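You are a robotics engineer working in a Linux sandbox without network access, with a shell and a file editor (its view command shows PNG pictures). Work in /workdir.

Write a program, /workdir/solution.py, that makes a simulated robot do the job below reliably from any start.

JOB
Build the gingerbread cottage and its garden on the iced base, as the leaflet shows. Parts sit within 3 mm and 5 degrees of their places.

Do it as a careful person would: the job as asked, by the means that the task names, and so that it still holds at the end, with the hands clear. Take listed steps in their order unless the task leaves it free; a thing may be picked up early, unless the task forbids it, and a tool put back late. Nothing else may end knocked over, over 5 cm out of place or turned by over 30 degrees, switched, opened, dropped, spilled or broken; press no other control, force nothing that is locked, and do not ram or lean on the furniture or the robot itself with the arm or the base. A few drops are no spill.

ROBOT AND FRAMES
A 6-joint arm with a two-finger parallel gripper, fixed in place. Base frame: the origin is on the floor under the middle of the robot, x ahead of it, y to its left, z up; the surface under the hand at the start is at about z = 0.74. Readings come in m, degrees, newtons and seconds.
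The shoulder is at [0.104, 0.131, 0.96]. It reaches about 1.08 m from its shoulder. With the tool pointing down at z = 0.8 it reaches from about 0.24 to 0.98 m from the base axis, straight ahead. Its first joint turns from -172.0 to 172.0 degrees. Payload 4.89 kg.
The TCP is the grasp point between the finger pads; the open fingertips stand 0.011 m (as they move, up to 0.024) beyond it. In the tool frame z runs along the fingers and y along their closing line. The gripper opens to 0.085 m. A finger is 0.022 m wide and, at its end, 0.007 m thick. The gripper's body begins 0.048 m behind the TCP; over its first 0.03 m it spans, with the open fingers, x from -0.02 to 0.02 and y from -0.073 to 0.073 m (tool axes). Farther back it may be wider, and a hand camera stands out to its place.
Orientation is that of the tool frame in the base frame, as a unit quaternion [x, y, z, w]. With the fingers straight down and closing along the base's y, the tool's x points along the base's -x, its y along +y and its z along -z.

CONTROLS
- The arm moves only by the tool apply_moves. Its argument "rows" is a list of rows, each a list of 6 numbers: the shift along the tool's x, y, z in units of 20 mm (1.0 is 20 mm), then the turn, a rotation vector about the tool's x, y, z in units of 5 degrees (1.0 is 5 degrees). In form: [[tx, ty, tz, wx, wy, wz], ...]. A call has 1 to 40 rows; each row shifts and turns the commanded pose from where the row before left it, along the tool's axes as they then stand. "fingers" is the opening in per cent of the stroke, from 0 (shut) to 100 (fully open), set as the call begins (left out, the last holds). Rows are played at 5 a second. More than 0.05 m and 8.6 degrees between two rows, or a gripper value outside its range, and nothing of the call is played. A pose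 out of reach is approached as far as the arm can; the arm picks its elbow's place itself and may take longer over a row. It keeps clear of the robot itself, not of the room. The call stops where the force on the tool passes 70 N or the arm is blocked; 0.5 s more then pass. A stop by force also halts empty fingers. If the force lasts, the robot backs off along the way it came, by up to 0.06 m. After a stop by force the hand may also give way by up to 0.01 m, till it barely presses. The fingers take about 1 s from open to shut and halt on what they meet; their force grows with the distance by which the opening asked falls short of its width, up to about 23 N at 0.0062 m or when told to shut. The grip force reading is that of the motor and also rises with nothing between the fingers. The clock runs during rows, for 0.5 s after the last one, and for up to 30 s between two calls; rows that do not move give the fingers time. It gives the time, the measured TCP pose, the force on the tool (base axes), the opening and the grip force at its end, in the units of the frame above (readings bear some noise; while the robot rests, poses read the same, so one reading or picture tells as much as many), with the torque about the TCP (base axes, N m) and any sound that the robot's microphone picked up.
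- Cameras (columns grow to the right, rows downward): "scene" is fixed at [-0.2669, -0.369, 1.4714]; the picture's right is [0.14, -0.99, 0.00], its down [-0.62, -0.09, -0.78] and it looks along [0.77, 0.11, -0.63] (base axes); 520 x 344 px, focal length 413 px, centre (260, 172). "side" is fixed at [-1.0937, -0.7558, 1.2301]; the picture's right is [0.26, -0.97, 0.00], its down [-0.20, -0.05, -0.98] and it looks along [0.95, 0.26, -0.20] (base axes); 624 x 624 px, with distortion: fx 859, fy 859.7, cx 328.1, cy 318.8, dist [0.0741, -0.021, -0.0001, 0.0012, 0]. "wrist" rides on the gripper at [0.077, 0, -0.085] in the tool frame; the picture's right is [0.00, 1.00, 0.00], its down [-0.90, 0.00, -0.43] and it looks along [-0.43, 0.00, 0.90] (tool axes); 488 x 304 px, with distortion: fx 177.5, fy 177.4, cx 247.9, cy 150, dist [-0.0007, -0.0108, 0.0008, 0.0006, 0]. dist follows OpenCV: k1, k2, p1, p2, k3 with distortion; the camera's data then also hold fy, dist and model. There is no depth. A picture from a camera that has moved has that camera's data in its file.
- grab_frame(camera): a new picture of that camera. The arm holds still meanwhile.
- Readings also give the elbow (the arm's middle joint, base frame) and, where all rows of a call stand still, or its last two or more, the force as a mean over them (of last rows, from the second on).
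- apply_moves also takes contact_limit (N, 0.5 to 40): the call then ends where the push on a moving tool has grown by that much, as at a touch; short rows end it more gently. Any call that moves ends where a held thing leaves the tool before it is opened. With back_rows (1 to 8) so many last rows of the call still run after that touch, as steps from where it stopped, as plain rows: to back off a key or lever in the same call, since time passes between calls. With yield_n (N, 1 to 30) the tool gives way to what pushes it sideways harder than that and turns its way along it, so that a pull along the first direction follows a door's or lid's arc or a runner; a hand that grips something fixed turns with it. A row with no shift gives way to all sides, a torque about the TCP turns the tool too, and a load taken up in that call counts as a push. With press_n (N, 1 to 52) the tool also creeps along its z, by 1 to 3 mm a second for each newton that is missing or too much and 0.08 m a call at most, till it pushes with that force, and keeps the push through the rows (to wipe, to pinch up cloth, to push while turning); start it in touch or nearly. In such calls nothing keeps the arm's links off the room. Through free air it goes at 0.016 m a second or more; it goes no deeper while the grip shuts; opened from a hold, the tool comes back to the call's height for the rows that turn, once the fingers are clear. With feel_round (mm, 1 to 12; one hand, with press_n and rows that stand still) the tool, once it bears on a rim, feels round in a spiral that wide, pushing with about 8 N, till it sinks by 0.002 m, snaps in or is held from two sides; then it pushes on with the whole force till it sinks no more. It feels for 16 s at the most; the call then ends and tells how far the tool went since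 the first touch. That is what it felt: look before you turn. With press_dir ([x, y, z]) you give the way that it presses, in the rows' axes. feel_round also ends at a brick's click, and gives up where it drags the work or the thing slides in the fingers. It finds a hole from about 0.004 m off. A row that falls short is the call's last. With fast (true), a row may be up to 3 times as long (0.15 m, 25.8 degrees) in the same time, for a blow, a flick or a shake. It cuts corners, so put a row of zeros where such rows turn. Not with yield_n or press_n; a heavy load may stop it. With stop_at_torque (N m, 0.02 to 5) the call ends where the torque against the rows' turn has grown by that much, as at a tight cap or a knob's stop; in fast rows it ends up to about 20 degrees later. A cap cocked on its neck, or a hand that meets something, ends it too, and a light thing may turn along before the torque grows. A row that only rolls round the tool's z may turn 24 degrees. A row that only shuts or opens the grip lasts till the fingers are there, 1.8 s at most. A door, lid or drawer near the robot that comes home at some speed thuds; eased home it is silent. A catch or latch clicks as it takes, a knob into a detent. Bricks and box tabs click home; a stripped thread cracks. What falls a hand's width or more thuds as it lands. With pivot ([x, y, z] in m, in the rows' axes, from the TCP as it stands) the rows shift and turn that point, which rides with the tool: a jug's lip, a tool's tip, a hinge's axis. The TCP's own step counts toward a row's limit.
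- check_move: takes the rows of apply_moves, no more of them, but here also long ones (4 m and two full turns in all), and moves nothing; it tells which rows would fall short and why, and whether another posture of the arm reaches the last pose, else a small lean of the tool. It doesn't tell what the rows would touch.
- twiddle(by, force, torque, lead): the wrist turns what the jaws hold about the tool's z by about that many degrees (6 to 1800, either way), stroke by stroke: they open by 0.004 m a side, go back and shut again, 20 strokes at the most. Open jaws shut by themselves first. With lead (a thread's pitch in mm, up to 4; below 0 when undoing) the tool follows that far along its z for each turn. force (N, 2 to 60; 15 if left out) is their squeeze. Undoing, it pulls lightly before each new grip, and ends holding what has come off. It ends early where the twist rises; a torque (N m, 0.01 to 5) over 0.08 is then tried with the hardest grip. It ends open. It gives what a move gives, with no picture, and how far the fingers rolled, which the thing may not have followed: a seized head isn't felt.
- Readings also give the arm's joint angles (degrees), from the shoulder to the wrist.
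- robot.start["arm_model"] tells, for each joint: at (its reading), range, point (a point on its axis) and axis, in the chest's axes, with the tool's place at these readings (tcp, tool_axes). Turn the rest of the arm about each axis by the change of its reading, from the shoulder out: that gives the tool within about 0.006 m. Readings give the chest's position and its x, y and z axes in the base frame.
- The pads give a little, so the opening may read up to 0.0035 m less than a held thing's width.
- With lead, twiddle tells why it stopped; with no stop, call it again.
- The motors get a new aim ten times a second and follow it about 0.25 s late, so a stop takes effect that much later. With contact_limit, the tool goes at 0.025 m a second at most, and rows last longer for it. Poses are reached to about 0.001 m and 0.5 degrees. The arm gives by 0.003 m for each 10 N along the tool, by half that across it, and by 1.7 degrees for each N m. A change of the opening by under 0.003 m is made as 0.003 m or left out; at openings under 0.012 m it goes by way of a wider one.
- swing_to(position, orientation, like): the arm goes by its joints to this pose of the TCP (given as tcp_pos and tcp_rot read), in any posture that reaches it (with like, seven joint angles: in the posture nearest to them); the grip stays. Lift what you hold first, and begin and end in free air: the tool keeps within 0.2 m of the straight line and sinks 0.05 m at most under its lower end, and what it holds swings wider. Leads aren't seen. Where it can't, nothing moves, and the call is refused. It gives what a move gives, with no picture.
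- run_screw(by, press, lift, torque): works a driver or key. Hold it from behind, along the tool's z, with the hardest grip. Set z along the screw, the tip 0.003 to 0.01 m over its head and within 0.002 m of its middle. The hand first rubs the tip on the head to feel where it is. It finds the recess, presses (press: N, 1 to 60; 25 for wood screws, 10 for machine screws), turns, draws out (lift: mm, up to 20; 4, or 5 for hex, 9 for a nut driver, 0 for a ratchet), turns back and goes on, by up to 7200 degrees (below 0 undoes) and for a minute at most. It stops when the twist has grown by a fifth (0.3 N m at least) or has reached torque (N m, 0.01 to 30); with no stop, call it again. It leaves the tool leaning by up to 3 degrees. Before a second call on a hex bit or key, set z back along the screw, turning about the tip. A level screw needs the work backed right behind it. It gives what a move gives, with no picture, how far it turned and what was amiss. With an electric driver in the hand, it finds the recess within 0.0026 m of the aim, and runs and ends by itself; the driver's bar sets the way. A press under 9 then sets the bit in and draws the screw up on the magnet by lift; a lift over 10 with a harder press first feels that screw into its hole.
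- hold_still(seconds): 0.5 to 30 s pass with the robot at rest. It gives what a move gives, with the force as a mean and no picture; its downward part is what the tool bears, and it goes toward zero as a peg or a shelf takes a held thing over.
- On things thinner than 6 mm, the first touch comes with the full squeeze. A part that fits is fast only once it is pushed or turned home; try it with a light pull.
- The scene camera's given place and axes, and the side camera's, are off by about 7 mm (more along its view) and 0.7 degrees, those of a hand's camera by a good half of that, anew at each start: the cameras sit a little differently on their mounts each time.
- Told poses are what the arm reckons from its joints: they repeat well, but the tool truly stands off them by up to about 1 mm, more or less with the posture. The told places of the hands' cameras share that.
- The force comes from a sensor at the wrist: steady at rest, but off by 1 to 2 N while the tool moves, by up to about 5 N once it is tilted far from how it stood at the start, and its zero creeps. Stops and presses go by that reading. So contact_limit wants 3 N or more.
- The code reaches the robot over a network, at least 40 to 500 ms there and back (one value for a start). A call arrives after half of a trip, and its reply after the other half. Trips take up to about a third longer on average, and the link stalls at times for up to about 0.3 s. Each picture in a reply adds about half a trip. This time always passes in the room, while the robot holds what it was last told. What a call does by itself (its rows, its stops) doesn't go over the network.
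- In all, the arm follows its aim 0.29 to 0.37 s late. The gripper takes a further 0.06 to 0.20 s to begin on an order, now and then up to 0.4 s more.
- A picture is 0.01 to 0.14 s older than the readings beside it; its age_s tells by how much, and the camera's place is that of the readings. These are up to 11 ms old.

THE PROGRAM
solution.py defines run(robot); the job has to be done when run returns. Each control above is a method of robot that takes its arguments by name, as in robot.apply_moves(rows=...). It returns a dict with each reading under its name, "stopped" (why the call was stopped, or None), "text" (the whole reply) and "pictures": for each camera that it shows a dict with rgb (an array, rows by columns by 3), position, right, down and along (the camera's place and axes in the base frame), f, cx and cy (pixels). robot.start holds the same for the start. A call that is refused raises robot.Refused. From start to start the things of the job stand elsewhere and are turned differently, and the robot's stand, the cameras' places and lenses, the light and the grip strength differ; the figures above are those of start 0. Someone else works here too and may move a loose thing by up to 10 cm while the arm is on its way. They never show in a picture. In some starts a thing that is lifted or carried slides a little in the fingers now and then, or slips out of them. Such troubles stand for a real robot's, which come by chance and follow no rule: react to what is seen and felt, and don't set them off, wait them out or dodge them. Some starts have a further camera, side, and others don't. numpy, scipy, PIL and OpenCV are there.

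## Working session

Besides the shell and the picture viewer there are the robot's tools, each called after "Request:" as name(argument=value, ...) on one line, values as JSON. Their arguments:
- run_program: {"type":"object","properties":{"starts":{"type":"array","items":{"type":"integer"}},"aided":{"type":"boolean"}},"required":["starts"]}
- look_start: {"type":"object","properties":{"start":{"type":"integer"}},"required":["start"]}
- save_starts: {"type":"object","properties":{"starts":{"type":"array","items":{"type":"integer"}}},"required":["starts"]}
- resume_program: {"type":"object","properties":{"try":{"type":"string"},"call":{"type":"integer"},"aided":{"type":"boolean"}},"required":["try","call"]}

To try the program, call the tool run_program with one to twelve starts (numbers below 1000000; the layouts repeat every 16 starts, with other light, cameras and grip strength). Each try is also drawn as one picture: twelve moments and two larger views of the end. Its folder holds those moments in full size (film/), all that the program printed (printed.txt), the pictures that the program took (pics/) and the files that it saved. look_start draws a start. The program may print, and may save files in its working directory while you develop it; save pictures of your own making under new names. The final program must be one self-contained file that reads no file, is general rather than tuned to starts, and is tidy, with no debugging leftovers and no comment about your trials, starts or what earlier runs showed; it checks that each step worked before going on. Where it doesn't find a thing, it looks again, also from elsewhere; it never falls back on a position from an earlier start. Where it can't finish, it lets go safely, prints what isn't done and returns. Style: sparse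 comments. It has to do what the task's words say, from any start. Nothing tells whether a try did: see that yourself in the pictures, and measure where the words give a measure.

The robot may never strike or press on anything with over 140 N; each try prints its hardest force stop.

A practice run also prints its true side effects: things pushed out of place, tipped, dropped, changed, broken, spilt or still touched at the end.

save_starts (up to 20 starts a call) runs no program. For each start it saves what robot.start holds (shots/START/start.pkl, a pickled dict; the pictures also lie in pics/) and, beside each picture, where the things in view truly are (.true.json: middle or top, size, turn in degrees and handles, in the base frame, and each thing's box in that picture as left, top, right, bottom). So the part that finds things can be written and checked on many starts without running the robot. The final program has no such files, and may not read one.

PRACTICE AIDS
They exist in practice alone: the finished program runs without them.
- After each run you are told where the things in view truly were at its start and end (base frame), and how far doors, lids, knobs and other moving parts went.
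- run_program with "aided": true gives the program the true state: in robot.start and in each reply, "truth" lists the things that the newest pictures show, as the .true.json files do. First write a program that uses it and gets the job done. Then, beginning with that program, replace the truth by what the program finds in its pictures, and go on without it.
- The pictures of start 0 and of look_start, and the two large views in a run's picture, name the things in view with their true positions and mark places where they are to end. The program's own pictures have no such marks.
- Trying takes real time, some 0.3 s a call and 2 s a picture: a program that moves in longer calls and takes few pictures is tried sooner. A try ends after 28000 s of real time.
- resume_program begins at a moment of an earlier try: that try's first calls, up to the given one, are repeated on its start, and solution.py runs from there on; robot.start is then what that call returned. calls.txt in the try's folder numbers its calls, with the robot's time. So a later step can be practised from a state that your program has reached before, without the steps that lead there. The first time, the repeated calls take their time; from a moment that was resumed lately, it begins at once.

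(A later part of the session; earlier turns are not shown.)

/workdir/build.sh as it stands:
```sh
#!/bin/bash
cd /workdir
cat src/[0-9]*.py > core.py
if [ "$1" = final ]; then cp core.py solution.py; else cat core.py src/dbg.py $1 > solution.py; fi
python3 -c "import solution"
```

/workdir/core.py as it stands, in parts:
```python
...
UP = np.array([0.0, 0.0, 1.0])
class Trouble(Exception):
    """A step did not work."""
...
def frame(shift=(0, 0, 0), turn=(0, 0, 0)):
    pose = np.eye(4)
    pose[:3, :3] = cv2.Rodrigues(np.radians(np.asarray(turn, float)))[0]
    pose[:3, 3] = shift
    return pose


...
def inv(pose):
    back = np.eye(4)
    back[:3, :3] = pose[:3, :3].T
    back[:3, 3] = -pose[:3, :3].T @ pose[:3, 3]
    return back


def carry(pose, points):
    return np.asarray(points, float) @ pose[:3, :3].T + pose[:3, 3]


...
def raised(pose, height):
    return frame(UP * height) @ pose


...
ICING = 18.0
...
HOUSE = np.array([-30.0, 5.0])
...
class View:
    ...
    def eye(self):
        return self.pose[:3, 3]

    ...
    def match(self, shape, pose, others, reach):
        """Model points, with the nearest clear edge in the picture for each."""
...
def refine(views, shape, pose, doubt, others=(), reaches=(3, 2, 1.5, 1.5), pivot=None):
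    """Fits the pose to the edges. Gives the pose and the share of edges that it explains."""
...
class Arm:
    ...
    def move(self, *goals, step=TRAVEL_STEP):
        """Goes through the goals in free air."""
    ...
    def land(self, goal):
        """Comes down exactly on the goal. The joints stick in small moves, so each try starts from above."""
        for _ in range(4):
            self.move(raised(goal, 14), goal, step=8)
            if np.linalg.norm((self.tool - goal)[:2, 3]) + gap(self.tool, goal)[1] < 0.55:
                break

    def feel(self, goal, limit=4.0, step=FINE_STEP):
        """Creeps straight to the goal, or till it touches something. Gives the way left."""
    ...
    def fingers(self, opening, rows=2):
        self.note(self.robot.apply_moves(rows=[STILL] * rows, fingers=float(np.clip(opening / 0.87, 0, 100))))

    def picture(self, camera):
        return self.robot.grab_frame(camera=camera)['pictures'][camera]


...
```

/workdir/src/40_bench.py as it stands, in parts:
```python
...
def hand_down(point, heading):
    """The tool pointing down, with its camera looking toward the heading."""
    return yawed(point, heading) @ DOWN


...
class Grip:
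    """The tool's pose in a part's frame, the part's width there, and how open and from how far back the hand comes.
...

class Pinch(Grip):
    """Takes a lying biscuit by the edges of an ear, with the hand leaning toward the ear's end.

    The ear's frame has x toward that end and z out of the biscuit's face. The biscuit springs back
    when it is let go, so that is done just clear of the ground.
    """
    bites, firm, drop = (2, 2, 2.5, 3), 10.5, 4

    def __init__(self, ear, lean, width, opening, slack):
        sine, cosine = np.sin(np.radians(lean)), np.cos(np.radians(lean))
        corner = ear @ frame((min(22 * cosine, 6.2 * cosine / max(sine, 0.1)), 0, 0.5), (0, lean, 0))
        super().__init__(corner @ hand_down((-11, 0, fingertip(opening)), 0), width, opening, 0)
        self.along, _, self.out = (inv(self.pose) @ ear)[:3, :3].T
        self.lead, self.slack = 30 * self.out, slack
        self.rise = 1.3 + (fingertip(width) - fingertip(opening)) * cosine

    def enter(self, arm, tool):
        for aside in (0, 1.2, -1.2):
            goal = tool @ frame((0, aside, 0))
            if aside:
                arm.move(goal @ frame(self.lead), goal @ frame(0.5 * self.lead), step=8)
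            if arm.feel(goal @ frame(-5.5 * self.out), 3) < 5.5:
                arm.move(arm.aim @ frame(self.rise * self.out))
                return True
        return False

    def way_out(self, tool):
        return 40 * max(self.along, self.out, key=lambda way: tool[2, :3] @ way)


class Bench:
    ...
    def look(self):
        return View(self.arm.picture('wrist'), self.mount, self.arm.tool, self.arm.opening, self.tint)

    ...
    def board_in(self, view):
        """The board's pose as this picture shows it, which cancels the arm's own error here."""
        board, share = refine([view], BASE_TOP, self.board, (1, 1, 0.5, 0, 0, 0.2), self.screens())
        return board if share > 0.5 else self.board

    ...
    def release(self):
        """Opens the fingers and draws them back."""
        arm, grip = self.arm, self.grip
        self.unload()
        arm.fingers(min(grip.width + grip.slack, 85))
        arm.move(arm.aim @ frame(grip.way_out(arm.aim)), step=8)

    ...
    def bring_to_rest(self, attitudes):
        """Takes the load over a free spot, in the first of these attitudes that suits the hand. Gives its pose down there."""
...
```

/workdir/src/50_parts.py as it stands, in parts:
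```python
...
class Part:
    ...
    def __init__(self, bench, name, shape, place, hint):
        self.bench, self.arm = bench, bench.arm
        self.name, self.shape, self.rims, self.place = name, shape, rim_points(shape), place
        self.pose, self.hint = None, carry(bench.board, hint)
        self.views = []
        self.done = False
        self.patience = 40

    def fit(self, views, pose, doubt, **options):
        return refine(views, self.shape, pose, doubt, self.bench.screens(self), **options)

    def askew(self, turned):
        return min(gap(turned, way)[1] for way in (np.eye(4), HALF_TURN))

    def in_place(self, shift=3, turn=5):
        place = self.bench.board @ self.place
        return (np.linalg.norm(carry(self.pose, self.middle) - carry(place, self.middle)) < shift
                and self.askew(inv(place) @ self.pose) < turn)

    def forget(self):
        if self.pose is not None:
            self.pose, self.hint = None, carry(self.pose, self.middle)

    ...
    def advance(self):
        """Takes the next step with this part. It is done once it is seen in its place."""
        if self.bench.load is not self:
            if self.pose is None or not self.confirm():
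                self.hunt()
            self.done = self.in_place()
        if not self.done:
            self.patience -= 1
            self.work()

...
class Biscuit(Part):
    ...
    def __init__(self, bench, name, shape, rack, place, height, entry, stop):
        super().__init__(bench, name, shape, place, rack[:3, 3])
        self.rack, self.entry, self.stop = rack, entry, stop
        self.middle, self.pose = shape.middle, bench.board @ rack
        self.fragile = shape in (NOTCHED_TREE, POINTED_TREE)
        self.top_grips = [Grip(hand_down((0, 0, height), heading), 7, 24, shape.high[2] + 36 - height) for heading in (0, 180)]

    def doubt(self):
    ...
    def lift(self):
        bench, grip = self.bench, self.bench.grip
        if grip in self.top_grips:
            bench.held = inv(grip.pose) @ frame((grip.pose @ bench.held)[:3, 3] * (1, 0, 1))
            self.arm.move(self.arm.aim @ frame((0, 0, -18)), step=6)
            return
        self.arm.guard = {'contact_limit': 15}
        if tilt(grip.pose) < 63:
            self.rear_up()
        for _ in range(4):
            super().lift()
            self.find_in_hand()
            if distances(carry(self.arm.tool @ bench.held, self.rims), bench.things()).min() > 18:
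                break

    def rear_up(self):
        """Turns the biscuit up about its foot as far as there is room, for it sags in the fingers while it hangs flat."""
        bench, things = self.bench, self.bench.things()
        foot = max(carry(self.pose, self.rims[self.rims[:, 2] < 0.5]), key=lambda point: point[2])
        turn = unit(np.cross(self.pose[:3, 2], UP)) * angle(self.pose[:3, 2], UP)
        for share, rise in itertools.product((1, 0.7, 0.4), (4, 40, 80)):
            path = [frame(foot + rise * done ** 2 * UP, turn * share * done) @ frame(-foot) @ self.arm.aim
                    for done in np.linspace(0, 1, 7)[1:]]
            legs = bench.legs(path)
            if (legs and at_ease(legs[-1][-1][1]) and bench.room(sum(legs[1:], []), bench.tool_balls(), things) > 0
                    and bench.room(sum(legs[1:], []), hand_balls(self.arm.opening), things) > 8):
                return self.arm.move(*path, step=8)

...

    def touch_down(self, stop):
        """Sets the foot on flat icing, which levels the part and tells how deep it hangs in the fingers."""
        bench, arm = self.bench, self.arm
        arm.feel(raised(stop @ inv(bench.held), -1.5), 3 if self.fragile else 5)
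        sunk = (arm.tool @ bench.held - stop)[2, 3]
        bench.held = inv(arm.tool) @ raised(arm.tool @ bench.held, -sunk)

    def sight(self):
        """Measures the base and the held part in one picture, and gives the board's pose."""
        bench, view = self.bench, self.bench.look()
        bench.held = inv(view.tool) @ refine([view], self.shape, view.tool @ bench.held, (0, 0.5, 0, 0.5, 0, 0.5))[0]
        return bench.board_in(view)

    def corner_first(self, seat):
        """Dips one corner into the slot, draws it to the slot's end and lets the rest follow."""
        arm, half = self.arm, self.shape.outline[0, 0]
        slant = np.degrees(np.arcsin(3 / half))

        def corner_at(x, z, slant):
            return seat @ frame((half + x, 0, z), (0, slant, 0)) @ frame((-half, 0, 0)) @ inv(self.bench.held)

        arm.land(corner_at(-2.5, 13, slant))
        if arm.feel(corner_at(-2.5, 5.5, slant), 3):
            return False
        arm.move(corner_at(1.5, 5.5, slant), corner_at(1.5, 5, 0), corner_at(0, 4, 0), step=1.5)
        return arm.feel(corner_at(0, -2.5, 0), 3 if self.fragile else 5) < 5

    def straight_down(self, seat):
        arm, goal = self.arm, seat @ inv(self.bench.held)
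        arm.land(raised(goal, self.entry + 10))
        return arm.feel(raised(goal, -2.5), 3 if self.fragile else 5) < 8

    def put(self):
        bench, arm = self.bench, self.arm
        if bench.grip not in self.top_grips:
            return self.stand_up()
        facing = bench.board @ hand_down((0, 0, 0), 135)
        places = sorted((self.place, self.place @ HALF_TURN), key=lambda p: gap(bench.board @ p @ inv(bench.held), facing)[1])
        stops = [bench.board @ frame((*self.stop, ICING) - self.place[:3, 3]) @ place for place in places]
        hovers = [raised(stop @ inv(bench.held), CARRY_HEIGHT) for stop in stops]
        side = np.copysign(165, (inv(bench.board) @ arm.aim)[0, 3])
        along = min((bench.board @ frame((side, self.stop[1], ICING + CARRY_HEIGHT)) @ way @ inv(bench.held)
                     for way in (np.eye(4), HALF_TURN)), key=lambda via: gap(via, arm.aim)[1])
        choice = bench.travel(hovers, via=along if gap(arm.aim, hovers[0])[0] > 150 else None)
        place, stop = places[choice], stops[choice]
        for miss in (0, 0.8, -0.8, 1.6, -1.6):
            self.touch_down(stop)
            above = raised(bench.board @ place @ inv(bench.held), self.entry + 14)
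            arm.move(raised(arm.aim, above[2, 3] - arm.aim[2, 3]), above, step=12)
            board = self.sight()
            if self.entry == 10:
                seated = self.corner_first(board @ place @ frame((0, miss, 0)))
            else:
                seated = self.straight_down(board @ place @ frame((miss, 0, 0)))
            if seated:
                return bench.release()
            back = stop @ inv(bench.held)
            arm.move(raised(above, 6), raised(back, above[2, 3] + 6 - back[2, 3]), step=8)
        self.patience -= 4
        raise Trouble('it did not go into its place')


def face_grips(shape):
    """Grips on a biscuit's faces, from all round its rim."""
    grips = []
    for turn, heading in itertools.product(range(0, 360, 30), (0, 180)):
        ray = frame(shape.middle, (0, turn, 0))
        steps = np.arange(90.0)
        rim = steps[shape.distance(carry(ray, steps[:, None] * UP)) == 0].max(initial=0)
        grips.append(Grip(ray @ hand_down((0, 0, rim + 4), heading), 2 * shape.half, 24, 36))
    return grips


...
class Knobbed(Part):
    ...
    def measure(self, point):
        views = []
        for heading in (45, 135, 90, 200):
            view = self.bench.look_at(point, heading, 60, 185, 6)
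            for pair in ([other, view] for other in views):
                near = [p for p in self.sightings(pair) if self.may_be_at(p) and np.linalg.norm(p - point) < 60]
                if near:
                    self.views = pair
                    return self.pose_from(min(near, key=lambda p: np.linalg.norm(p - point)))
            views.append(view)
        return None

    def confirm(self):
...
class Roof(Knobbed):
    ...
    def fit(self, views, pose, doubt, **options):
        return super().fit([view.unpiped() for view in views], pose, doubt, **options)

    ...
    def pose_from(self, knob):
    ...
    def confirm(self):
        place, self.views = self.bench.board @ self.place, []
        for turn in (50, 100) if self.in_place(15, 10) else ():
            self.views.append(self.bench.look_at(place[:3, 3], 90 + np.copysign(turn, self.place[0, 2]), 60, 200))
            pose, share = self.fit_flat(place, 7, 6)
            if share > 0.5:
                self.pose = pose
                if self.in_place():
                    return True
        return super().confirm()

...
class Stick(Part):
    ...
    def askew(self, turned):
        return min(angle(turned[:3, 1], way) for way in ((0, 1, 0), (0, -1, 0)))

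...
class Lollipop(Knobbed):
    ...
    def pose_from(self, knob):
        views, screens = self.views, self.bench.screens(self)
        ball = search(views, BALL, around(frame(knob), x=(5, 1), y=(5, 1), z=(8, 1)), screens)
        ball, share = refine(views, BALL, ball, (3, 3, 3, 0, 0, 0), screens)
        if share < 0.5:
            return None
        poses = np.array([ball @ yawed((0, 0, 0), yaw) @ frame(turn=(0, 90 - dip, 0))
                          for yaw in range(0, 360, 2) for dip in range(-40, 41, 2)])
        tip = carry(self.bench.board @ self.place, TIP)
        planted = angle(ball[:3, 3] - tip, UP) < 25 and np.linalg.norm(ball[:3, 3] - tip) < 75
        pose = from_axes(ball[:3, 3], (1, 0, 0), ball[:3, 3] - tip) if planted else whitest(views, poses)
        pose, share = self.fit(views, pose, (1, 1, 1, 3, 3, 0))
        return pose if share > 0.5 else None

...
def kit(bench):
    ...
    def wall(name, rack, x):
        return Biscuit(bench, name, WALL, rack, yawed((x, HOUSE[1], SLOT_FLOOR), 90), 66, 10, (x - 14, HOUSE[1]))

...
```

```bash
cd /workdir && cat > tmp/slips2.py <<'EOF'
import glob,re
for f in sorted(glob.glob('runs/0[23]*/printed.txt')):
    out=[];st=0
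    for l in open(f):
        m=re.match(r'== fetch (.*) t=',l)
        if m: name=m.group(1); st=0
        m=re.match(r'  grasped w ([\d.]+) g ([\d.]+) held \[(\S+), (\S+), (\S+)\]',l)
        if m: z0=float(m.group(5)); g=float(m.group(2)); st=1
        m=re.match(r'  touch-down: held \[(\S+), (\S+), (\S+)\]',l)
        if m and st==1: dz=float(m.group(3))-z0; st=2
        m=re.match(r'  T v\d+ true-est \[\s*(\S+)\s+(\S+)\s+(\S+)\s*\] tilt (\d+)',l)
        if m and st==2: out.append('%s%s g%.0f %+.1f(%s,%s,%s)%s'%(name[0],name.split()[1][0],g,dz,m.group(1),m.group(2),m.group(3),m.group(4))); st=0
    if out: print(f.split('/')[1][:3],f.split('/')[1][9:],' '.join(out))
EOF
python3 tmp/slips2.py
```

```text
030 0 rw g20 -0.7(-0.8,-2.,0.4)0 lw g20 -0.6(-0.2,-2.6,0.1)0 wg g19 +0.0(1.3,-0.8,0.7)0 dg g20 +5.0(0.5,-0.1,0.4)0 nt g3 -0.2(-0.1,-0.8,0.7)1 pt g2 -0.4(-0.8,-1.4,-0.1)1
030 1 rw g31 -0.4(-0.,-0.6,0.2)0 lw g8 +0.0(-0.4,-0.2,0.7)0 wg g31 -0.3(0.8,-0.2,0.3)0 dg g8 -0.4(0.4,-0.5,0.9)0 nt g2 -0.2(-0.8,-0.4,0.5)0 pt g4 -0.2(0.1,-0.4,0.3)0
030 4 rw g12 -0.7(-1.,-1.4,0.8)0 lw g37 -0.2(-0.1,-1.7,1.)0 wg g37 -0.7(0.5,-1.2,-0.1)0 dg g37 -0.3(0.2,-0.9,0.1)0 nt g4 -0.8(-0.2,-0.3,0.6)1 pt g4 -0.1(-0.6,-0.8,1.1)1
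030 7 rw g20 -0.1(-0.4,-1.2,1.4)0 lw g19 -0.2(-0.,-1.8,0.4)0 wg g19 -0.1(0.9,0.1,0.8)0 dg g20 -0.4(1.,-0.2,0.4)0 nt g2 -0.7(1.2,0.2,1.1)1 pt g3 -0.4(0.7,-1.3,0.9)0
031 1 rw g30 +0.2(0.2,0.7,0.4)0 lw g8 +0.1(-0.,-0.3,0.9)0 wg g11 -0.4(0.6,0.2,0.6)0 dg g31 +0.5(1.3,-0.5,1.3)0
031 10 rw g28 -0.1(0.8,0.6,0.7)0 lw g27 +0.6(0.5,0.8,1.)0 wg g29 -0.1(0.1,-0.4,1.)0 dg g28 -0.4(0.1,-0.6,1.1)0 nt g3 -0.5(-0.8,0.,1.)0 pt g2 +0.1(-0.2,-0.1,1.)1
031 3 rw g12 +0.2(-0.6,0.9,0.3)0 lw g38 +0.0(0.1,-2.6,0.7)0 wg g12 -0.1(0.6,-0.2,1.1)0 dg g11 +6.8(1.2,-0.5,0.6)0
031 7 rw g20 -0.2(0.1,-0.7,-0.)0
031 8 rw g35 +0.3(0.2,-2.,0.3)0 wg g37 +0.4(0.9,-1.,0.4)0
031 9 rw g6 -0.7(0.1,-1.2,0.7)0 lw g6 -0.3(0.2,1.,1.3)0
037 10 rw g28 -0.2(0.7,-0.4,1.2)0 lw g26 +4.3(0.7,-0.,1.4)0 wg g25 -0.4(-0.1,-0.4,0.7)0 dg g26 +0.1(0.2,-0.2,1.2)0 nt g3 -0.5(-0.1,-0.6,1.2)0 pt g4 -0.8(0.5,0.5,1.)1
037 11 rw g11 -0.5(-0.2,-1.7,0.6)0 lw g36 -0.4(-0.6,-1.4,0.3)0
037 2 rw g26 -0.3(-0.3,-1.4,-0.1)0 lw g27 -0.4(0.1,-1.,0.6)0 wg g26 -0.2(1.5,-0.3,0.3)0 dg g27 -0.7(0.3,-0.4,-0.1)0 nt g4 -0.5(0.6,0.6,0.8)0 pt g4 -0.3(0.2,-1.3,-0.4)0
037 3 rw g10 -0.1(-0.,-1.,1.1)0 lw g35 +0.1(-0.2,-1.8,0.9)0 wg g37 -0.5(0.8,-0.,0.1)0 dg g36 -0.2(0.8,-0.7,1.)0 nt g3 -0.3(0.7,-0.2,1.3)0 pt g5 -0.2(-0.5,-2.1,0.8)0
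037 5 rw g35 -0.2(0.4,-0.1,-0.3)0 lw g38 -0.4(-0.5,0.8,0.)0 wg g36 -0.6(-1.3,-0.4,-0.1)0 dg g37 -0.5(-1.,-0.7,0.5)0 nt g3 -0.5(-2.,-0.4,0.1)0 pt g4 -0.1(-0.8,1.2,0.)1
037 6 rw g6 -0.7(0.4,-1.6,0.9)0 lw g8 -0.6(-0.2,-1.1,0.5)0 wg g18 -0.8(1.1,-0.1,0.9)0 dg g6 -2.1(-54.2,0.,12.)77 dg g6 -0.3(0.6,-0.7,0.5)0 nt g2 -0.6(0.2,0.,0.8)1 pt g3 -0.3(0.1,-0.8,1.4)1
037 8 rw g34 -0.6(0.3,-1.,1.)0 lw g33 -0.4(0.7,-1.4,1.1)0 wg g33 +0.5(0.8,-0.6,0.7)0 dg g34 -0.5(1.1,-0.5,0.7)0 nt g3 -0.4(0.7,-0.4,0.8)1 pt g4 +0.0(-0.6,-2.1,1.2)0
037 9 rw g24 +3.4(-0.5,-2.1,0.9)0 lw g7 -0.5(-0.3,-2.3,0.4)0 wg g25 -0.5(1.8,-0.3,0.8)0 dg g7 -0.8(2.2,-0.4,0.5)0 nt g3 -0.8(1.6,0.3,0.3)1 pt g3 -0.6(0.6,-2.1,0.6)0
```

```bash
cd /workdir && python3 - <<'EOF'
import pickle
L=pickle.load(open('runs/037_start6/log.pkl','rb'))
for t in L['truth'][-1]: print(t)
EOF
for s in 3 9; do grep -n "" runs/037_start$s/printed.txt | sed -n '/confirm lollipop/,$p' | head -30 | cut -c1-170; done
```

```text
{'name': 'gingerbread wall', 'centre': [0.582, -0.339, 0.791], 'size': [0.116, 0.007, 0.066], 'yaw': 135.0, 'tilt': 0, 'foot_top_z': [0.758, 0.824]}
{'name': 'gingerbread wall', 'centre': [0.522, -0.398, 0.791], 'size': [0.116, 0.007, 0.066], 'yaw': 135.0, 'tilt': 0, 'foot_top_z': [0.758, 0.824]}
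{'name': 'door gable', 'centre': [0.523, -0.34, 0.827], 'size': [0.141, 0.007, 0.118], 'yaw': -135.0, 'tilt': 0, 'foot_top_z': [0.768, 0.886]}
{'name': 'window gable', 'centre': [0.581, -0.397, 0.827], 'size': [0.141, 0.007, 0.118], 'yaw': -135.0, 'tilt': 0, 'foot_top_z': [0.768, 0.886]}
{'name': 'gingerbread roof', 'centre': [0.579, -0.343, 0.867], 'size': [0.076, 0.124, 0.026], 'yaw': -135.0, 'tilt': 45, 'foot_top_z': [0.831, 0.903]}
{'name': 'gingerbread roof', 'centre': [0.526, -0.396, 0.867], 'size': [0.076, 0.124, 0.026], 'yaw': -135.0, 'tilt': 45, 'foot_top_z': [0.831, 0.903]}
{'name': 'striped candy stick', 'centre': [0.55, -0.368, 0.892], 'size': [0.012, 0.12, 0.012], 'yaw': -135.0, 'tilt': 13, 'foot_top_z': [0.885, 0.899]}
{'name': 'notched tree biscuit', 'centre': [0.448, -0.416, 0.799], 'size': [0.064, 0.007, 0.082], 'yaw': -135.0, 'tilt': 0, 'foot_top_z': [0.758, 0.84]}
{'name': 'pointed tree biscuit', 'centre': [0.448, -0.416, 0.81], 'size': [0.064, 0.007, 0.104], 'yaw': 135.0, 'tilt': 0, 'foot_top_z': [0.758, 0.862]}
{'name': 'orange lollipop', 'centre': [0.508, -0.48, 0.798], 'size': [0.03, 0.03, 0.081], 'yaw': 143.0, 'tilt': 2, 'foot_top_z': [0.757, 0.84]}
{'name': 'iced cottage base', 'centre': [0.527, -0.385, 0.759], 'size': [0.256, 0.196, 0.018], 'yaw': -135.0, 'tilt': 0, 'foot_top_z': [0.75, 0.768]}
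{'name': 'grey biscuit board', 'centre': [0.527, -0.385, 0.755], 'size': [0.84, 0.3, 0.03], 'yaw': -135.0, 'tilt': 0, 'foot_top_z': [0.74, 0.77]}
160:== confirm lollipop t=532 cpu 33 call 238
161:== confirm lollipop t=532 cpu 33 call 238
162:  fit#54 BALL v[60, 61] 0.96 by [0.3, -0.5, -0.8] [0.0, 0.0, 0.0] at [-182.8, 20.9, 15.2] [0.0, 0.0, 134.9]
163:  fit#55 LOLLIPOP v[60, 61] 0.88 by [0.2, -0.1, -0.1] [-0.2, -2.1, -0.0] at [-182.8, 21.0, 15.0] [105.4, 29.3, -113.1]
164:== fetch lollipop t=541 cpu 33 call 242
165:  grip Grip w 28.5 [-11.3, 2.5, 10.9] [-7.1, 141.2, -16.6] tilt 48
166:  fit#56 BALL v[62] 1.00 by [-0.0, 0.1, 0.1] [0.0, -0.0, -0.0] at [-182.8, 20.9, 15.0] [105.4, 29.3, -113.1]
167:  feel left 0.00 [ 0.2 -0.2  0.4]  [ 0.  -0.3  0.3] w 42.8 g 0.0
168:  grasped w 28.0 g 8.5 held [-2.3, 0.2, 15.6] [7.2, -141.1, 16.4]
169:== put lollipop t=558 cpu 34 call 249
170:  feel left 9.05 [-4.8 -2.6 -7.2] stop [-1.8  0.5  1.7] w 28.0 g 8.2
171:  T v63 true-est [-0.8 -0.2 -0.4] tilt 3
172:  fit#57 BASE_TOP v[63] 0.97 by [0.1, -0.3, -0.1] [0.0, 0.0, 0.1] at [0.1, -0.3, -0.1] [0.0, 0.0, 0.1]
173:  feel left 3.38 [-1.7 -0.9 -2.8] stop [-1.6  0.3  2. ] w 28.0 g 8.3
174:== confirm lollipop t=590 cpu 37 call 261
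175:  fit#58 LOLLIPOP v[64, 65] 0.82 by [0.6, -0.4, 1.0] [0.1, 0.4, -0.0] at [91.9, 48.1, 74.2] [3.1, 8.4, 0.0]
176:== straighten lollipop t=598 cpu 37 call 265
177:  fit#59 BASE_TOP v[66] 0.74 by [0.1, -0.3, -0.1] [0.0, 0.0, 0.0] at [0.1, -0.3, -0.1] [0.0, 0.0, 0.0]
178:  feel left 11.39 [  0.1  -0.3 -11.4] stop [0.1 0.3 0.2] w 16.0 g 0.1
179:lollipop: the fingers met something
180:  feel left 0.00 [-0.1 -0.   0.2]  [0.3 0.  0.3] w 42.8 g 0.1
181:  feel left 0.00 [ 0.  -0.1  0.8]  [0.1 0.  0.3] w 42.8 g 0.0
182:== confirm left roof t=617 cpu 37 call 272
183:  fit#60 ROOF v[67] 0.62 by [-1.0, -0.3, 0.0] [-0.0, -0.0, 0.0] at [-59.6, 6.3, 106.4] [68.9, 0.0, -166.3]
184:== confirm right roof t=619 cpu 38 call 274
185:  fit#61 ROOF v[68] 0.80 by [0.7, 0.4, 0.0] [-0.0, -0.0, 0.1] at [-2.8, 5.4, 108.8] [0.0, 45.0, 0.1]
186:== confirm candy stick t=624 cpu 38 call 276
187:  fit#62 STICK v[69] 0.83 by [-0.0, 0.3, -0.2] [0.0, 0.0, 0.2] at [-31.9, 5.7, 142.9] [0.0, -0.2, 0.0]
188:== confirm lollipop t=628 cpu 38 call 278
189:  fit#63 LOLLIPOP v[70, 71] 0.94 by [0.6, 0.3, 1.0] [-0.6, 0.4, 0.0] at [91.9, 53.5, 74.2] [-1.6, 8.4, 0.0]
182:== confirm lollipop t=626 cpu 32 call 260
183:== confirm lollipop t=626 cpu 32 call 260
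184:  fit#62 BALL v[65, 66] 0.91 by [0.4, -0.5, -1.5] [0.0, 0.0, 0.0] at [-206.5, 21.6, 14.8] [0.0, 0.0, 135.0]
185:  fit#63 LOLLIPOP v[65, 66] 0.52 by [0.0, -0.0, -0.0] [-0.5, -0.6, -0.0] at [-206.5, 21.6, 14.8] [2.4, 105.3, -1.7]
186:== fetch lollipop t=637 cpu 32 call 264
187:  grip Grip w 28.5 [-15.7, 2.5, 0.0] [114.2, -8.2, 129.2] tilt 12
188:  fit#64 BALL v[67] 0.65 by [-0.1, -0.2, -0.0] [0.0, -0.0, 0.0] at [-206.5, 21.4, 14.9] [2.4, 105.3, -1.7]
189:  feel left 10.24 [  0.4  -0.9 -10.2] stop [-0.1  0.8  0.4] w 42.8 g 0.1
190:lollipop: the fingers met something
191:  feel left 0.00 [-0.2 -0.9  0.4]  [-0.1  0.5 -0.1] w 42.8 g 0.1
192:  feel left 0.00 [-0.3  0.4  0.9]  [ 0.3 -0.1 -0.9] w 42.8 g 0.1
193:== confirm left roof t=652 cpu 33 call 271
194:  fit#65 ROOF v[68] 0.74 by [-0.4, 0.5, 0.0] [-0.0, -0.0, -0.1] at [-59.3, 5.5, 106.7] [-68.8, -0.1, 166.2]
195:== confirm right roof t=657 cpu 33 call 273
196:  fit#66 ROOF v[69] 0.84 by [0.4, 0.3, 0.0] [0.0, 0.0, 0.0] at [-2.3, 6.3, 108.3] [0.0, 45.0, 0.0]
197:== confirm candy stick t=662 cpu 33 call 275
198:  fit#67 STICK v[70] 0.86 by [0.3, 0.1, -0.3] [0.1, -0.0, 0.2] at [-30.2, 3.9, 141.9] [0.2, -0.2, -0.1]
199:== confirm lollipop t=667 cpu 33 call 277
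200:== confirm lollipop t=667 cpu 33 call 277
201:  fit#68 BALL v[71, 72] 0.94 by [0.3, -0.3, -0.7] [0.0, 0.0, 0.0] at [-206.4, 21.3, 15.1] [0.0, 0.0, 135.0]
202:  fit#69 LOLLIPOP v[71, 72] 0.83 by [0.1, 0.1, -0.1] [0.6, -1.2, -0.0] at [-206.4, 21.4, 14.9] [75.8, 55.5, -85.9]
203:== fetch lollipop t=675 cpu 34 call 281
204:  grip Grip w 28.5 [-15.0, 3.4, 3.8] [126.6, -9.0, 112.0] tilt 12
205:  fit#70 BALL v[73] 0.85 by [0.3, -0.0, 0.0] [-0.0, -0.0, 0.0] at [-206.4, 21.4, 14.6] [75.8, 55.5, -85.9]
206:  feel left 0.00 [ 0.8 -0.1  0.1]  [ 0.4 -0.2 -0.1] w 42.8 g 0.1
207:  grasped w 28.6 g 6.8 held [-2.4, -1.6, 17.9] [-126.5, 9.2, -111.8]
208:== put lollipop t=689 cpu 35 call 287
209:== put_aside lollipop t=689 cpu 35 call 287
210:  rest at [-184.0, -24.4, 14.3] [75.8, 55.5, -85.9]
211:  feel left 2.76 [ 0.3  0.8 -2.6] stop [ 0.3  0.  -0.6] w 27.9 g 6.3
```

```bash
cd /workdir && cat > tmp/ev.py <<'EOF'
import sys,glob,pickle,numpy as np
sys.path.insert(0,'/workdir')
c=np.sqrt(.5); R=np.array([[-c,-c],[c,-c]])
NOM={'wall':[(-72,5,41),(12,5,41)],'window':[(-30,45,77)],'door':[(-30,-35,77)],'roof':[(-67.3,5,117.05),(7.3,5,117.05)],'stick':[(-30,5,142.5)],'notched':[(78,-35,49)],'pointed':[(78,-35,60)],'lollipop':[(82,52,48.3)]}
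def snap(v,o): return o+35.355*round((v-o)/35.355)
def ev(things):
    base=[t for t in things if 'iced' in t['name']][0]['centre']
    b=np.array([snap(base[0]*1000,526.8),snap(base[1]*1000,-314.6)])
    out={}
    for t in things:
        for k,ps in NOM.items():
            if k in t['name']:
                p=np.array(t['centre'])*1000; p=np.r_[R@(p[:2]-b),p[2]-750]
                i=int(np.argmin([np.linalg.norm(p-q) for q in ps])); out[k[:4]+('LR'[i] if len(ps)>1 else '')]=(p-ps[i],t.get('tilt',0),t['yaw'])
    return out
if __name__=='__main__':
    allo={}
    for d in sorted(sum([glob.glob('/workdir/runs/%s*'%a) for a in sys.argv[1:]],[])):
        L=pickle.load(open(d+'/log.pkl','rb')); last={}
        for ts in L['truth'][-8:]:
            if ts and any('iced' in t['name'] for t in ts): last.update(ev(ts))
        print(d.split('/')[-1],' '.join('%s %.1f%s'%(k,np.linalg.norm(v[0]),'/%d'%v[1] if k=='loll' else '') for k,v in sorted(last.items())))
        for k,v in last.items():
            if np.linalg.norm(v[0])<5: allo.setdefault(k,[]).append(v[0])
    for k,v in sorted(allo.items()): print(k,np.round(np.mean(v,0),1),np.round(np.std(v,0),1))
EOF
python3 tmp/ev.py 030 037
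```

```text
030_start0 door 1.5 loll 0.8/0 notc 0.1 poin 0.1 roofL 1.8 roofR 1.9 stic 0.7 wallL 0.8 wallR 0.4 wind 1.4
030_start1 door 0.6 loll 1.5/2 notc 0.5 poin 0.6 roofL 1.3 roofR 0.5 stic 0.6 wallL 0.6 wallR 0.1 wind 0.4
030_start4 door 1.7 loll 1.8/3 notc 0.4 poin 0.4 roofL 2.0 roofR 1.7 stic 1.2 wallL 0.8 wallR 0.6 wind 1.9
030_start7 door 1.3 loll 1.3/0 notc 0.6 poin 0.6 roofL 1.6 roofR 1.6 stic 1.1 wallL 0.2 wallR 0.6 wind 0.5
037_start10 door 1.0 loll 1.0/0 notc 0.5 poin 0.5 roofL 0.8 roofR 1.9 stic 1.5 wallL 1.0 wallR 0.7 wind 1.5
037_start11 door 281.2 loll 270.0/79 notc 202.9 poin 283.9 roofR 254.8 stic 406.6 wallL 131.9 wallR 0.2 wind 278.0
037_start2 door 1.4 loll 1.0/1 notc 0.8 poin 0.7 roofL 1.4 roofR 0.5 stic 2.0 wallL 0.4 wallR 0.8 wind 1.2
037_start3 door 0.5 loll 1.0/1 notc 1.0 poin 0.7 roofL 1.7 roofR 0.5 stic 2.0 wallL 1.0 wallR 0.8 wind 1.8
037_start5 door 1.4 loll 1.6/2 notc 1.0 poin 1.0 roofL 1.8 roofR 1.6 stic 1.6 wallL 0.8 wallR 0.9 wind 2.0
037_start6 door 0.7 loll 2.4/2 notc 1.1 poin 1.1 roofL 2.0 roofR 2.2 stic 1.7 wallL 1.3 wallR 0.7 wind 1.6
037_start8 door 0.7 loll 0.7/0 notc 1.2 poin 0.5 roofL 0.8 roofR 0.4 stic 0.9 wallL 1.6 wallR 0.8 wind 0.6
037_start9 door 1.4 loll 1.0/0 notc 0.8 poin 0.4 roofL 1.7 roofR 1.5 stic 1.4 wallL 0.6 wallR 0.8 wind 0.9
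door [-0.2  0.5  0. ] [0.6 0.8 0. ]
loll [ 0.4  0.3 -0.3] [0.9 0.9 0. ]
notc [-0.3  0.2  0. ] [0.5 0.6 0. ]
poin [-0.   0.1  0. ] [0.4 0.5 0. ]
roofL [-0.4  1.2 -0. ] [0.7 0.7 0. ]
roofR [ 0.2  0.8 -0. ] [0.7 1.  0. ]
stic [-0.4 -0.2 -0.5] [1.1 0.6 0. ]
wallL [0.2 0.1 0. ] [0.5 0.7 0. ]
wallR [-0.2  0.2  0. ] [0.4 0.5 0. ]
wind [-0.2  0.8  0. ] [0.7 0.8 0. ]
```

```bash
cd /workdir && for d in runs/037_start{2,3,5,6,8,9,10} runs/030*; do echo $d; grep -E "== put .* roof|BASE_TOP|ROOF v\[[0-9]+\] " $d/printed.txt | grep -A2 "== put" | grep -v "^--" | grep -v "==" | cut -c1-140; done
```

```text
runs/037_start2
  fit#33 BASE_TOP v[41] 0.93 by [-0.3, 0.1, 0.1] [0.0, 0.0, -0.0] at [-0.3, 0.1, 0.1] [0.0, 0.0, -0.0]
  fit#34 ROOF v[42] 0.72 by [0.5, 0.3, 0.1] [-0.0, -0.0, -0.1] at [-58.5, 4.7, 107.6] [-68.8, -0.1, 166.3]
  fit#40 BASE_TOP v[52] 0.00 by [0.0, 0.0, 0.0] [0.0, 0.0, 0.0] at [0.0, 0.0, 0.0] [0.0, 0.0, 0.0]
  fit#41 ROOF v[53] 0.66 by [-0.0, -0.4, 0.1] [0.0, -0.1, 0.0] at [-2.5, 5.6, 108.6] [0.1, 44.9, 0.0]
runs/037_start3
  fit#33 BASE_TOP v[41] 0.96 by [0.3, -0.1, 0.3] [0.0, 0.0, 0.0] at [0.3, -0.1, 0.3] [0.0, 0.0, 0.0]
  fit#34 ROOF v[42] 0.55 by [0.0, 0.0, 0.0] [-0.0, -0.0, 0.3] at [-58.2, 6.0, 107.9] [68.8, -0.2, -166.1]
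  fit#37 BASE_TOP v[46] 0.00 by [0.0, 0.0, 0.0] [0.0, 0.0, 0.0] at [0.0, 0.0, 0.0] [0.0, 0.0, 0.0]
  fit#38 ROOF v[47] 0.78 by [-0.0, -0.5, 0.0] [-0.0, -0.0, 0.1] at [-2.6, 5.5, 108.6] [0.0, 45.0, 0.1]
runs/037_start5
  fit#35 BASE_TOP v[42] 0.96 by [0.0, 0.3, -0.0] [0.0, 0.0, -0.0] at [0.0, 0.3, -0.0] [0.0, 0.0, -0.0]
  fit#36 ROOF v[43] 0.59 by [-0.1, 0.1, 0.0] [-0.0, -0.0, -0.2] at [-57.4, 5.9, 108.6] [-68.8, -0.2, 166.1]
  fit#39 BASE_TOP v[47] 0.00 by [0.0, 0.0, 0.0] [0.0, 0.0, 0.0] at [0.0, 0.0, 0.0] [0.0, 0.0, 0.0]
  fit#40 ROOF v[48] 0.78 by [0.4, 0.1, 0.1] [0.0, -0.1, 0.0] at [-2.3, 6.1, 108.4] [0.0, 44.9, 0.0]
runs/037_start6
  fit#70 BASE_TOP v[73] 0.92 by [0.5, -0.0, 0.2] [0.0, 0.0, -0.0] at [0.5, -0.0, 0.2] [0.0, 0.0, -0.0]
  fit#71 ROOF v[74] 0.73 by [0.8, -0.3, 0.0] [-0.0, -0.0, -0.2] at [-58.0, 6.3, 108.0] [-68.8, -0.1, 166.2]
  fit#74 BASE_TOP v[78] 0.00 by [0.0, 0.0, 0.0] [0.0, 0.0, 0.0] at [0.0, 0.0, 0.0] [0.0, 0.0, 0.0]
  fit#75 ROOF v[79] 0.75 by [0.4, -0.2, 0.1] [0.0, -0.0, 0.3] at [-1.5, 5.8, 107.6] [0.1, 45.0, 0.2]
runs/037_start8
  fit#33 BASE_TOP v[41] 0.94 by [0.2, -0.5, -0.1] [0.0, 0.0, -0.0] at [0.2, -0.5, -0.1] [0.0, 0.0, -0.0]
  fit#34 ROOF v[42] 0.75 by [0.2, 0.3, 0.0] [0.0, -0.0, -0.3] at [-58.3, 3.7, 107.7] [-68.7, -0.2, 166.1]
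  fit#37 BASE_TOP v[46] 0.00 by [0.0, 0.0, 0.0] [0.0, 0.0, 0.0] at [0.0, 0.0, 0.0] [0.0, 0.0, 0.0]
  fit#38 ROOF v[47] 0.79 by [0.1, -0.2, 0.0] [0.0, -0.0, 0.1] at [-2.5, 3.8, 108.5] [0.0, 45.0, 0.1]
runs/037_start9
  fit#35 BASE_TOP v[42] 0.97 by [-0.1, -0.2, -0.1] [0.0, 0.0, -0.0] at [-0.1, -0.2, -0.1] [0.0, 0.0, -0.0]
  fit#36 ROOF v[43] 0.49 by [-0.2, -0.1, 0.0] [-0.0, -0.0, 0.1] at [-58.7, 5.1, 107.3] [68.8, -0.0, -166.2]
  fit#40 BASE_TOP v[48] 0.00 by [0.0, 0.0, 0.0] [0.0, 0.0, 0.0] at [0.0, 0.0, 0.0] [0.0, 0.0, 0.0]
  fit#41 ROOF v[49] 0.78 by [0.0, -0.2, 0.0] [0.0, -0.0, -0.0] at [-2.5, 5.8, 108.6] [0.0, 45.0, -0.0]
runs/037_start10
  fit#33 BASE_TOP v[41] 0.94 by [0.2, -0.2, 0.0] [0.0, 0.0, -0.0] at [0.2, -0.2, 0.0] [0.0, 0.0, -0.0]
  fit#34 ROOF v[42] 0.77 by [0.4, -0.1, 0.0] [0.0, -0.0, -0.1] at [-57.7, 5.1, 108.3] [-68.8, -0.1, 166.2]
  fit#37 BASE_TOP v[46] 0.00 by [0.0, 0.0, 0.0] [0.0, 0.0, 0.0] at [0.0, 0.0, 0.0] [0.0, 0.0, 0.0]
  fit#38 ROOF v[47] 0.52 by [-0.4, -0.4, 0.0] [0.0, -0.0, 0.2] at [-1.5, 3.6, 107.5] [0.1, 45.0, 0.2]
runs/030_start0
  fit#33 BASE_TOP v[41] 0.93 by [0.1, -0.1, 0.2] [0.0, 0.0, -0.0] at [0.1, -0.1, 0.2] [0.0, 0.0, -0.0]
  fit#34 ROOF v[42] 0.76 by [0.2, -0.2, 0.0] [-0.1, -0.0, -0.1] at [-57.6, 6.2, 108.4] [-68.8, -0.1, 166.3]
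  fit#37 BASE_TOP v[46] 0.00 by [0.0, 0.0, 0.0] [0.0, 0.0, 0.0] at [0.0, 0.0, 0.0] [0.0, 0.0, 0.0]
  fit#38 ROOF v[47] 0.52 by [-0.5, -0.0, 0.0] [0.0, -0.0, 0.2] at [-1.5, 6.0, 107.5] [0.1, 45.0, 0.2]
runs/030_start1
  fit#33 BASE_TOP v[57] 0.99 by [-0.1, 0.3, 0.1] [0.0, 0.0, -0.0] at [-0.1, 0.3, 0.1] [0.0, 0.0, -0.0]
  fit#34 ROOF v[58] 0.75 by [0.5, 0.4, 0.0] [-0.1, -0.0, 0.3] at [-57.8, 5.6, 108.3] [68.8, -0.1, -166.1]
  fit#37 BASE_TOP v[62] 0.00 by [0.0, 0.0, 0.0] [0.0, 0.0, 0.0] at [0.0, 0.0, 0.0] [0.0, 0.0, 0.0]
  fit#38 ROOF v[63] 0.72 by [0.5, 0.0, 0.1] [0.0, -0.1, -0.1] at [-1.4, 5.0, 107.5] [0.0, 44.9, -0.1]
runs/030_start4
  fit#33 BASE_TOP v[43] 0.96 by [0.0, -0.1, 0.1] [0.0, 0.0, -0.0] at [0.0, -0.1, 0.1] [0.0, 0.0, -0.0]
  fit#34 ROOF v[44] 0.74 by [1.1, -0.3, -0.0] [0.0, -0.0, -0.1] at [-57.5, 6.3, 108.5] [-68.8, -0.0, 166.2]
  fit#37 BASE_TOP v[48] 0.00 by [0.0, 0.0, 0.0] [0.0, 0.0, 0.0] at [0.0, 0.0, 0.0] [0.0, 0.0, 0.0]
  fit#38 ROOF v[49] 0.77 by [0.1, 0.4, 0.2] [0.1, -0.1, -0.0] at [-1.7, 6.4, 107.9] [0.1, 44.9, -0.1]
runs/030_start7
  fit#33 BASE_TOP v[41] 0.93 by [-0.0, -0.1, 0.1] [0.0, 0.0, -0.0] at [-0.0, -0.1, 0.1] [0.0, 0.0, -0.0]
  fit#34 ROOF v[42] 0.63 by [0.4, 0.2, 0.1] [-0.0, -0.1, 0.1] at [-58.5, 6.8, 107.6] [68.7, -0.1, -166.2]
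  fit#37 BASE_TOP v[46] 0.00 by [0.0, 0.0, 0.0] [0.0, 0.0, 0.0] at [0.0, 0.0, 0.0] [0.0, 0.0, 0.0]
  fit#38 ROOF v[47] 0.77 by [0.2, -0.0, -0.0] [-0.0, 0.0, 0.2] at [-2.4, 6.0, 108.4] [0.1, 45.0, 0.2]
```

```bash
cd /workdir && python3 - <<'EOF'
import re
p='src/50_parts.py'; s=open(p).read()
def rep(a,b):
    global s
    assert s.count(a)==1,(s.count(a),a)
    s=s.replace(a,b)
rep('''        self.patience = 40
''','''        self.patience = 40
        self.leeway = 2.1 if self.lies_loose else 3
''')
rep('''    def in_place(self, shift=3, turn=5):
        place = self.bench.board @ self.place
        return (np.linalg.norm(carry(self.pose, self.middle) - carry(place, self.middle)) < shift
                and self.askew(inv(place) @ self.pose) < turn)
''','''    def in_place(self, slack=1):
        place = self.bench.board @ self.place
        return (np.linalg.norm(carry(self.pose, self.middle) - carry(place, self.middle)) < slack * self.leeway
                and self.askew(inv(place) @ self.pose) < slack * self.leeway * 5 / 3)
''')
rep('''            self.done = self.in_place()
''','''            self.done = self.in_place()
            self.leeway = 3 if self.done else min(self.leeway + 0.2, 3)
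''')
rep("if self.in_place(15, 10) else ():","if self.in_place(5) else ():")
rep('''        self.top_grips = [Grip(hand_down((0, 0, height), heading), 7, 24, shape.high[2] + 36 - height) for heading in (0, 180)]
''','''        self.top_grips = [Clasp(hand_down((0, 0, height), heading), shape.high[2] + 36 - height) for heading in (0, 180)]
''')
rep("grips.append(Grip(ray @ hand_down((0, 0, rim + 4), heading), 2 * shape.half, 24, 36))","grips.append(Clasp(ray @ hand_down((0, 0, rim + 4), heading), 36))")
rep('''            bench.held = inv(grip.pose) @ frame((grip.pose @ bench.held)[:3, 3] * (1, 0, 1))
            self.arm.move(self.arm.aim @ frame((0, 0, -18)), step=6)
            return
''','''            self.centre_in_hand()
            return self.arm.move(self.arm.aim @ frame((0, 0, -18)), step=6)
''')
rep('''    def rear_up(self):
''','''    def centre_in_hand(self):
        bench = self.bench
        bench.held = inv(bench.grip.pose) @ frame((bench.grip.pose @ bench.held)[:3, 3] * (1, 0, 1))

    def rear_up(self):
''')
a=s.index("    def touch_down(self, stop):"); b=s.index("    def corner_first(")
s=s[:a]+'''    def touch_down(self, stop):
        """Sets the foot on flat icing, which levels the part and tells how deep it hangs in the fingers."""
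        bench, arm = self.bench, self.arm
        arm.feel(raised(stop @ inv(bench.held), -1.5), 3 if self.fragile else 5)
        sunk = (arm.tool @ bench.held - stop)[2, 3]
        bench.held = inv(arm.tool) @ raised(arm.tool @ bench.held, -sunk)
        self.centre_in_hand()

    def sight(self):
        """Measures the held part against plain icing and the base in one picture. Gives the board's pose."""
        bench, view = self.bench, self.bench.look()
        pose, share = refine([view], self.shape, view.tool @ bench.held, (0, 0.5, 0, 0.5, 0, 0.5))
        if share < 0.4:
            self.let_down()
            raise Trouble('it had turned in the fingers')
        bench.held = inv(view.tool) @ pose
        return bench.board_in(view)

    def let_down(self):
        """Lowers the part onto a free spot, however it hangs."""
        bench, arm = self.bench, self.arm
        bench.held = bench.held @ frame(-20 * UP)
        ground = bench.bring_to_rest([np.eye(4)])[2, 3]
        arm.feel(raised(arm.aim, ground + 40 - arm.aim[2, 3]), 3 if self.fragile else 6)
        bench.release()
        self.forget()

'''+s[b:]
rep('''        arm.land(corner_at(-2.5, 13, slant))
        if arm.feel(corner_at(-2.5, 5.5, slant), 3):''','''        arm.land(corner_at(-3.5, 13, slant))
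        if arm.feel(corner_at(-3.5, 5.5, slant), 3):''')
a=s.index("        for miss in (0, 0.8, -0.8, 1.6, -1.6):"); b=s.index("        self.patience -= 4")
s=s[:a]+'''        clear = raised(place, self.entry + 16)[2, 3] - ICING
        for miss in (0, 0.8, -0.8, 1.6, -1.6):
            self.touch_down(stop)
            arm.move(raised(stop, clear) @ inv(bench.held), step=12)
            board = self.sight()
            if self.entry == 10:
                seated = self.corner_first(board @ place @ frame((0, miss, 0)))
            else:
                seated = self.straight_down(board @ place @ frame((miss, 0, 0)))
            if seated:
                return bench.release()
            back = raised(stop, clear) @ inv(bench.held)
            arm.move(raised(arm.aim, back[2, 3] - arm.aim[2, 3]), back, step=8)
'''+s[b:]
rep("(x - 14, HOUSE[1]))","(x - 17, HOUSE[1]))")
rep('''                if near:
                    self.views = pair
                    return self.pose_from(min(near, key=lambda p: np.linalg.norm(p - point)))
''','''                if near:
                    self.views = pair
                    pose = self.pose_from(min(near, key=lambda p: np.linalg.norm(p - point)))
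                    if pose is not None:
                        return pose
''')
rep('''        pose, share = self.fit(views, pose, (1, 1, 1, 3, 3, 0))
        return pose if share > 0.5 else None''','''        pose, share = self.fit(views, pose, (1, 1, 1, 3, 3, 0))
        return pose if share > 0.58 else None''')
open(p,'w').write(s)
p='src/40_bench.py'; s=open(p).read()
rep('''class Pinch(Grip):''','''class Clasp(Grip):
    """Takes a biscuit by its faces."""
    bites, firm = (3, 3.5, 3.5), 9

    def __init__(self, pose, back):
        super().__init__(pose, 7, 24, back)


class Pinch(Grip):''')
open(p,'w').write(s)
EOF
grep -h "LOLLIPOP v" runs/03[0-7]*/printed.txt | awk '{print $5}' | sort -n | awk '{printf "%s ", $1}'; grep -n "in_place" src/*.py
```

```text
0.52 0.52 0.62 0.63 0.64 0.68 0.69 0.70 0.70 0.70 0.71 0.73 0.73 0.73 0.73 0.75 0.75 0.75 0.75 0.76 0.76 0.76 0.76 0.77 0.77 0.77 0.78 0.78 0.78 0.78 0.79 0.79 0.80 0.80 0.80 0.80 0.81 0.81 0.81 0.81 0.81 0.81 0.82 0.82 0.82 0.82 0.83 0.84 0.84 0.84 0.84 0.85 0.85 0.85 0.85 0.86 0.87 0.88 0.88 0.89 0.89 0.89 0.89 0.89 0.89 0.90 0.90 0.90 0.91 0.92 0.92 0.92 0.92 0.92 0.93 0.93 0.93 0.93 0.93 0.93 0.93 0.93 0.94 0.94 0.94 0.95 0.95 0.95 0.95 0.95 0.95 0.95 0.95 0.96 0.96 0.97 0.98 0.99 src/50_parts.py:26:    def in_place(self, slack=1):
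src/50_parts.py:60:            self.done = self.in_place()
src/50_parts.py:132:                if turn or self.doubt() == self.SEATED or self.in_place():
src/50_parts.py:377:        for turn in (50, 100) if self.in_place(5) else ():
src/50_parts.py:382:                if self.in_place():
```

```bash
cd /workdir && ./build.sh
```

```text
(no output)
```

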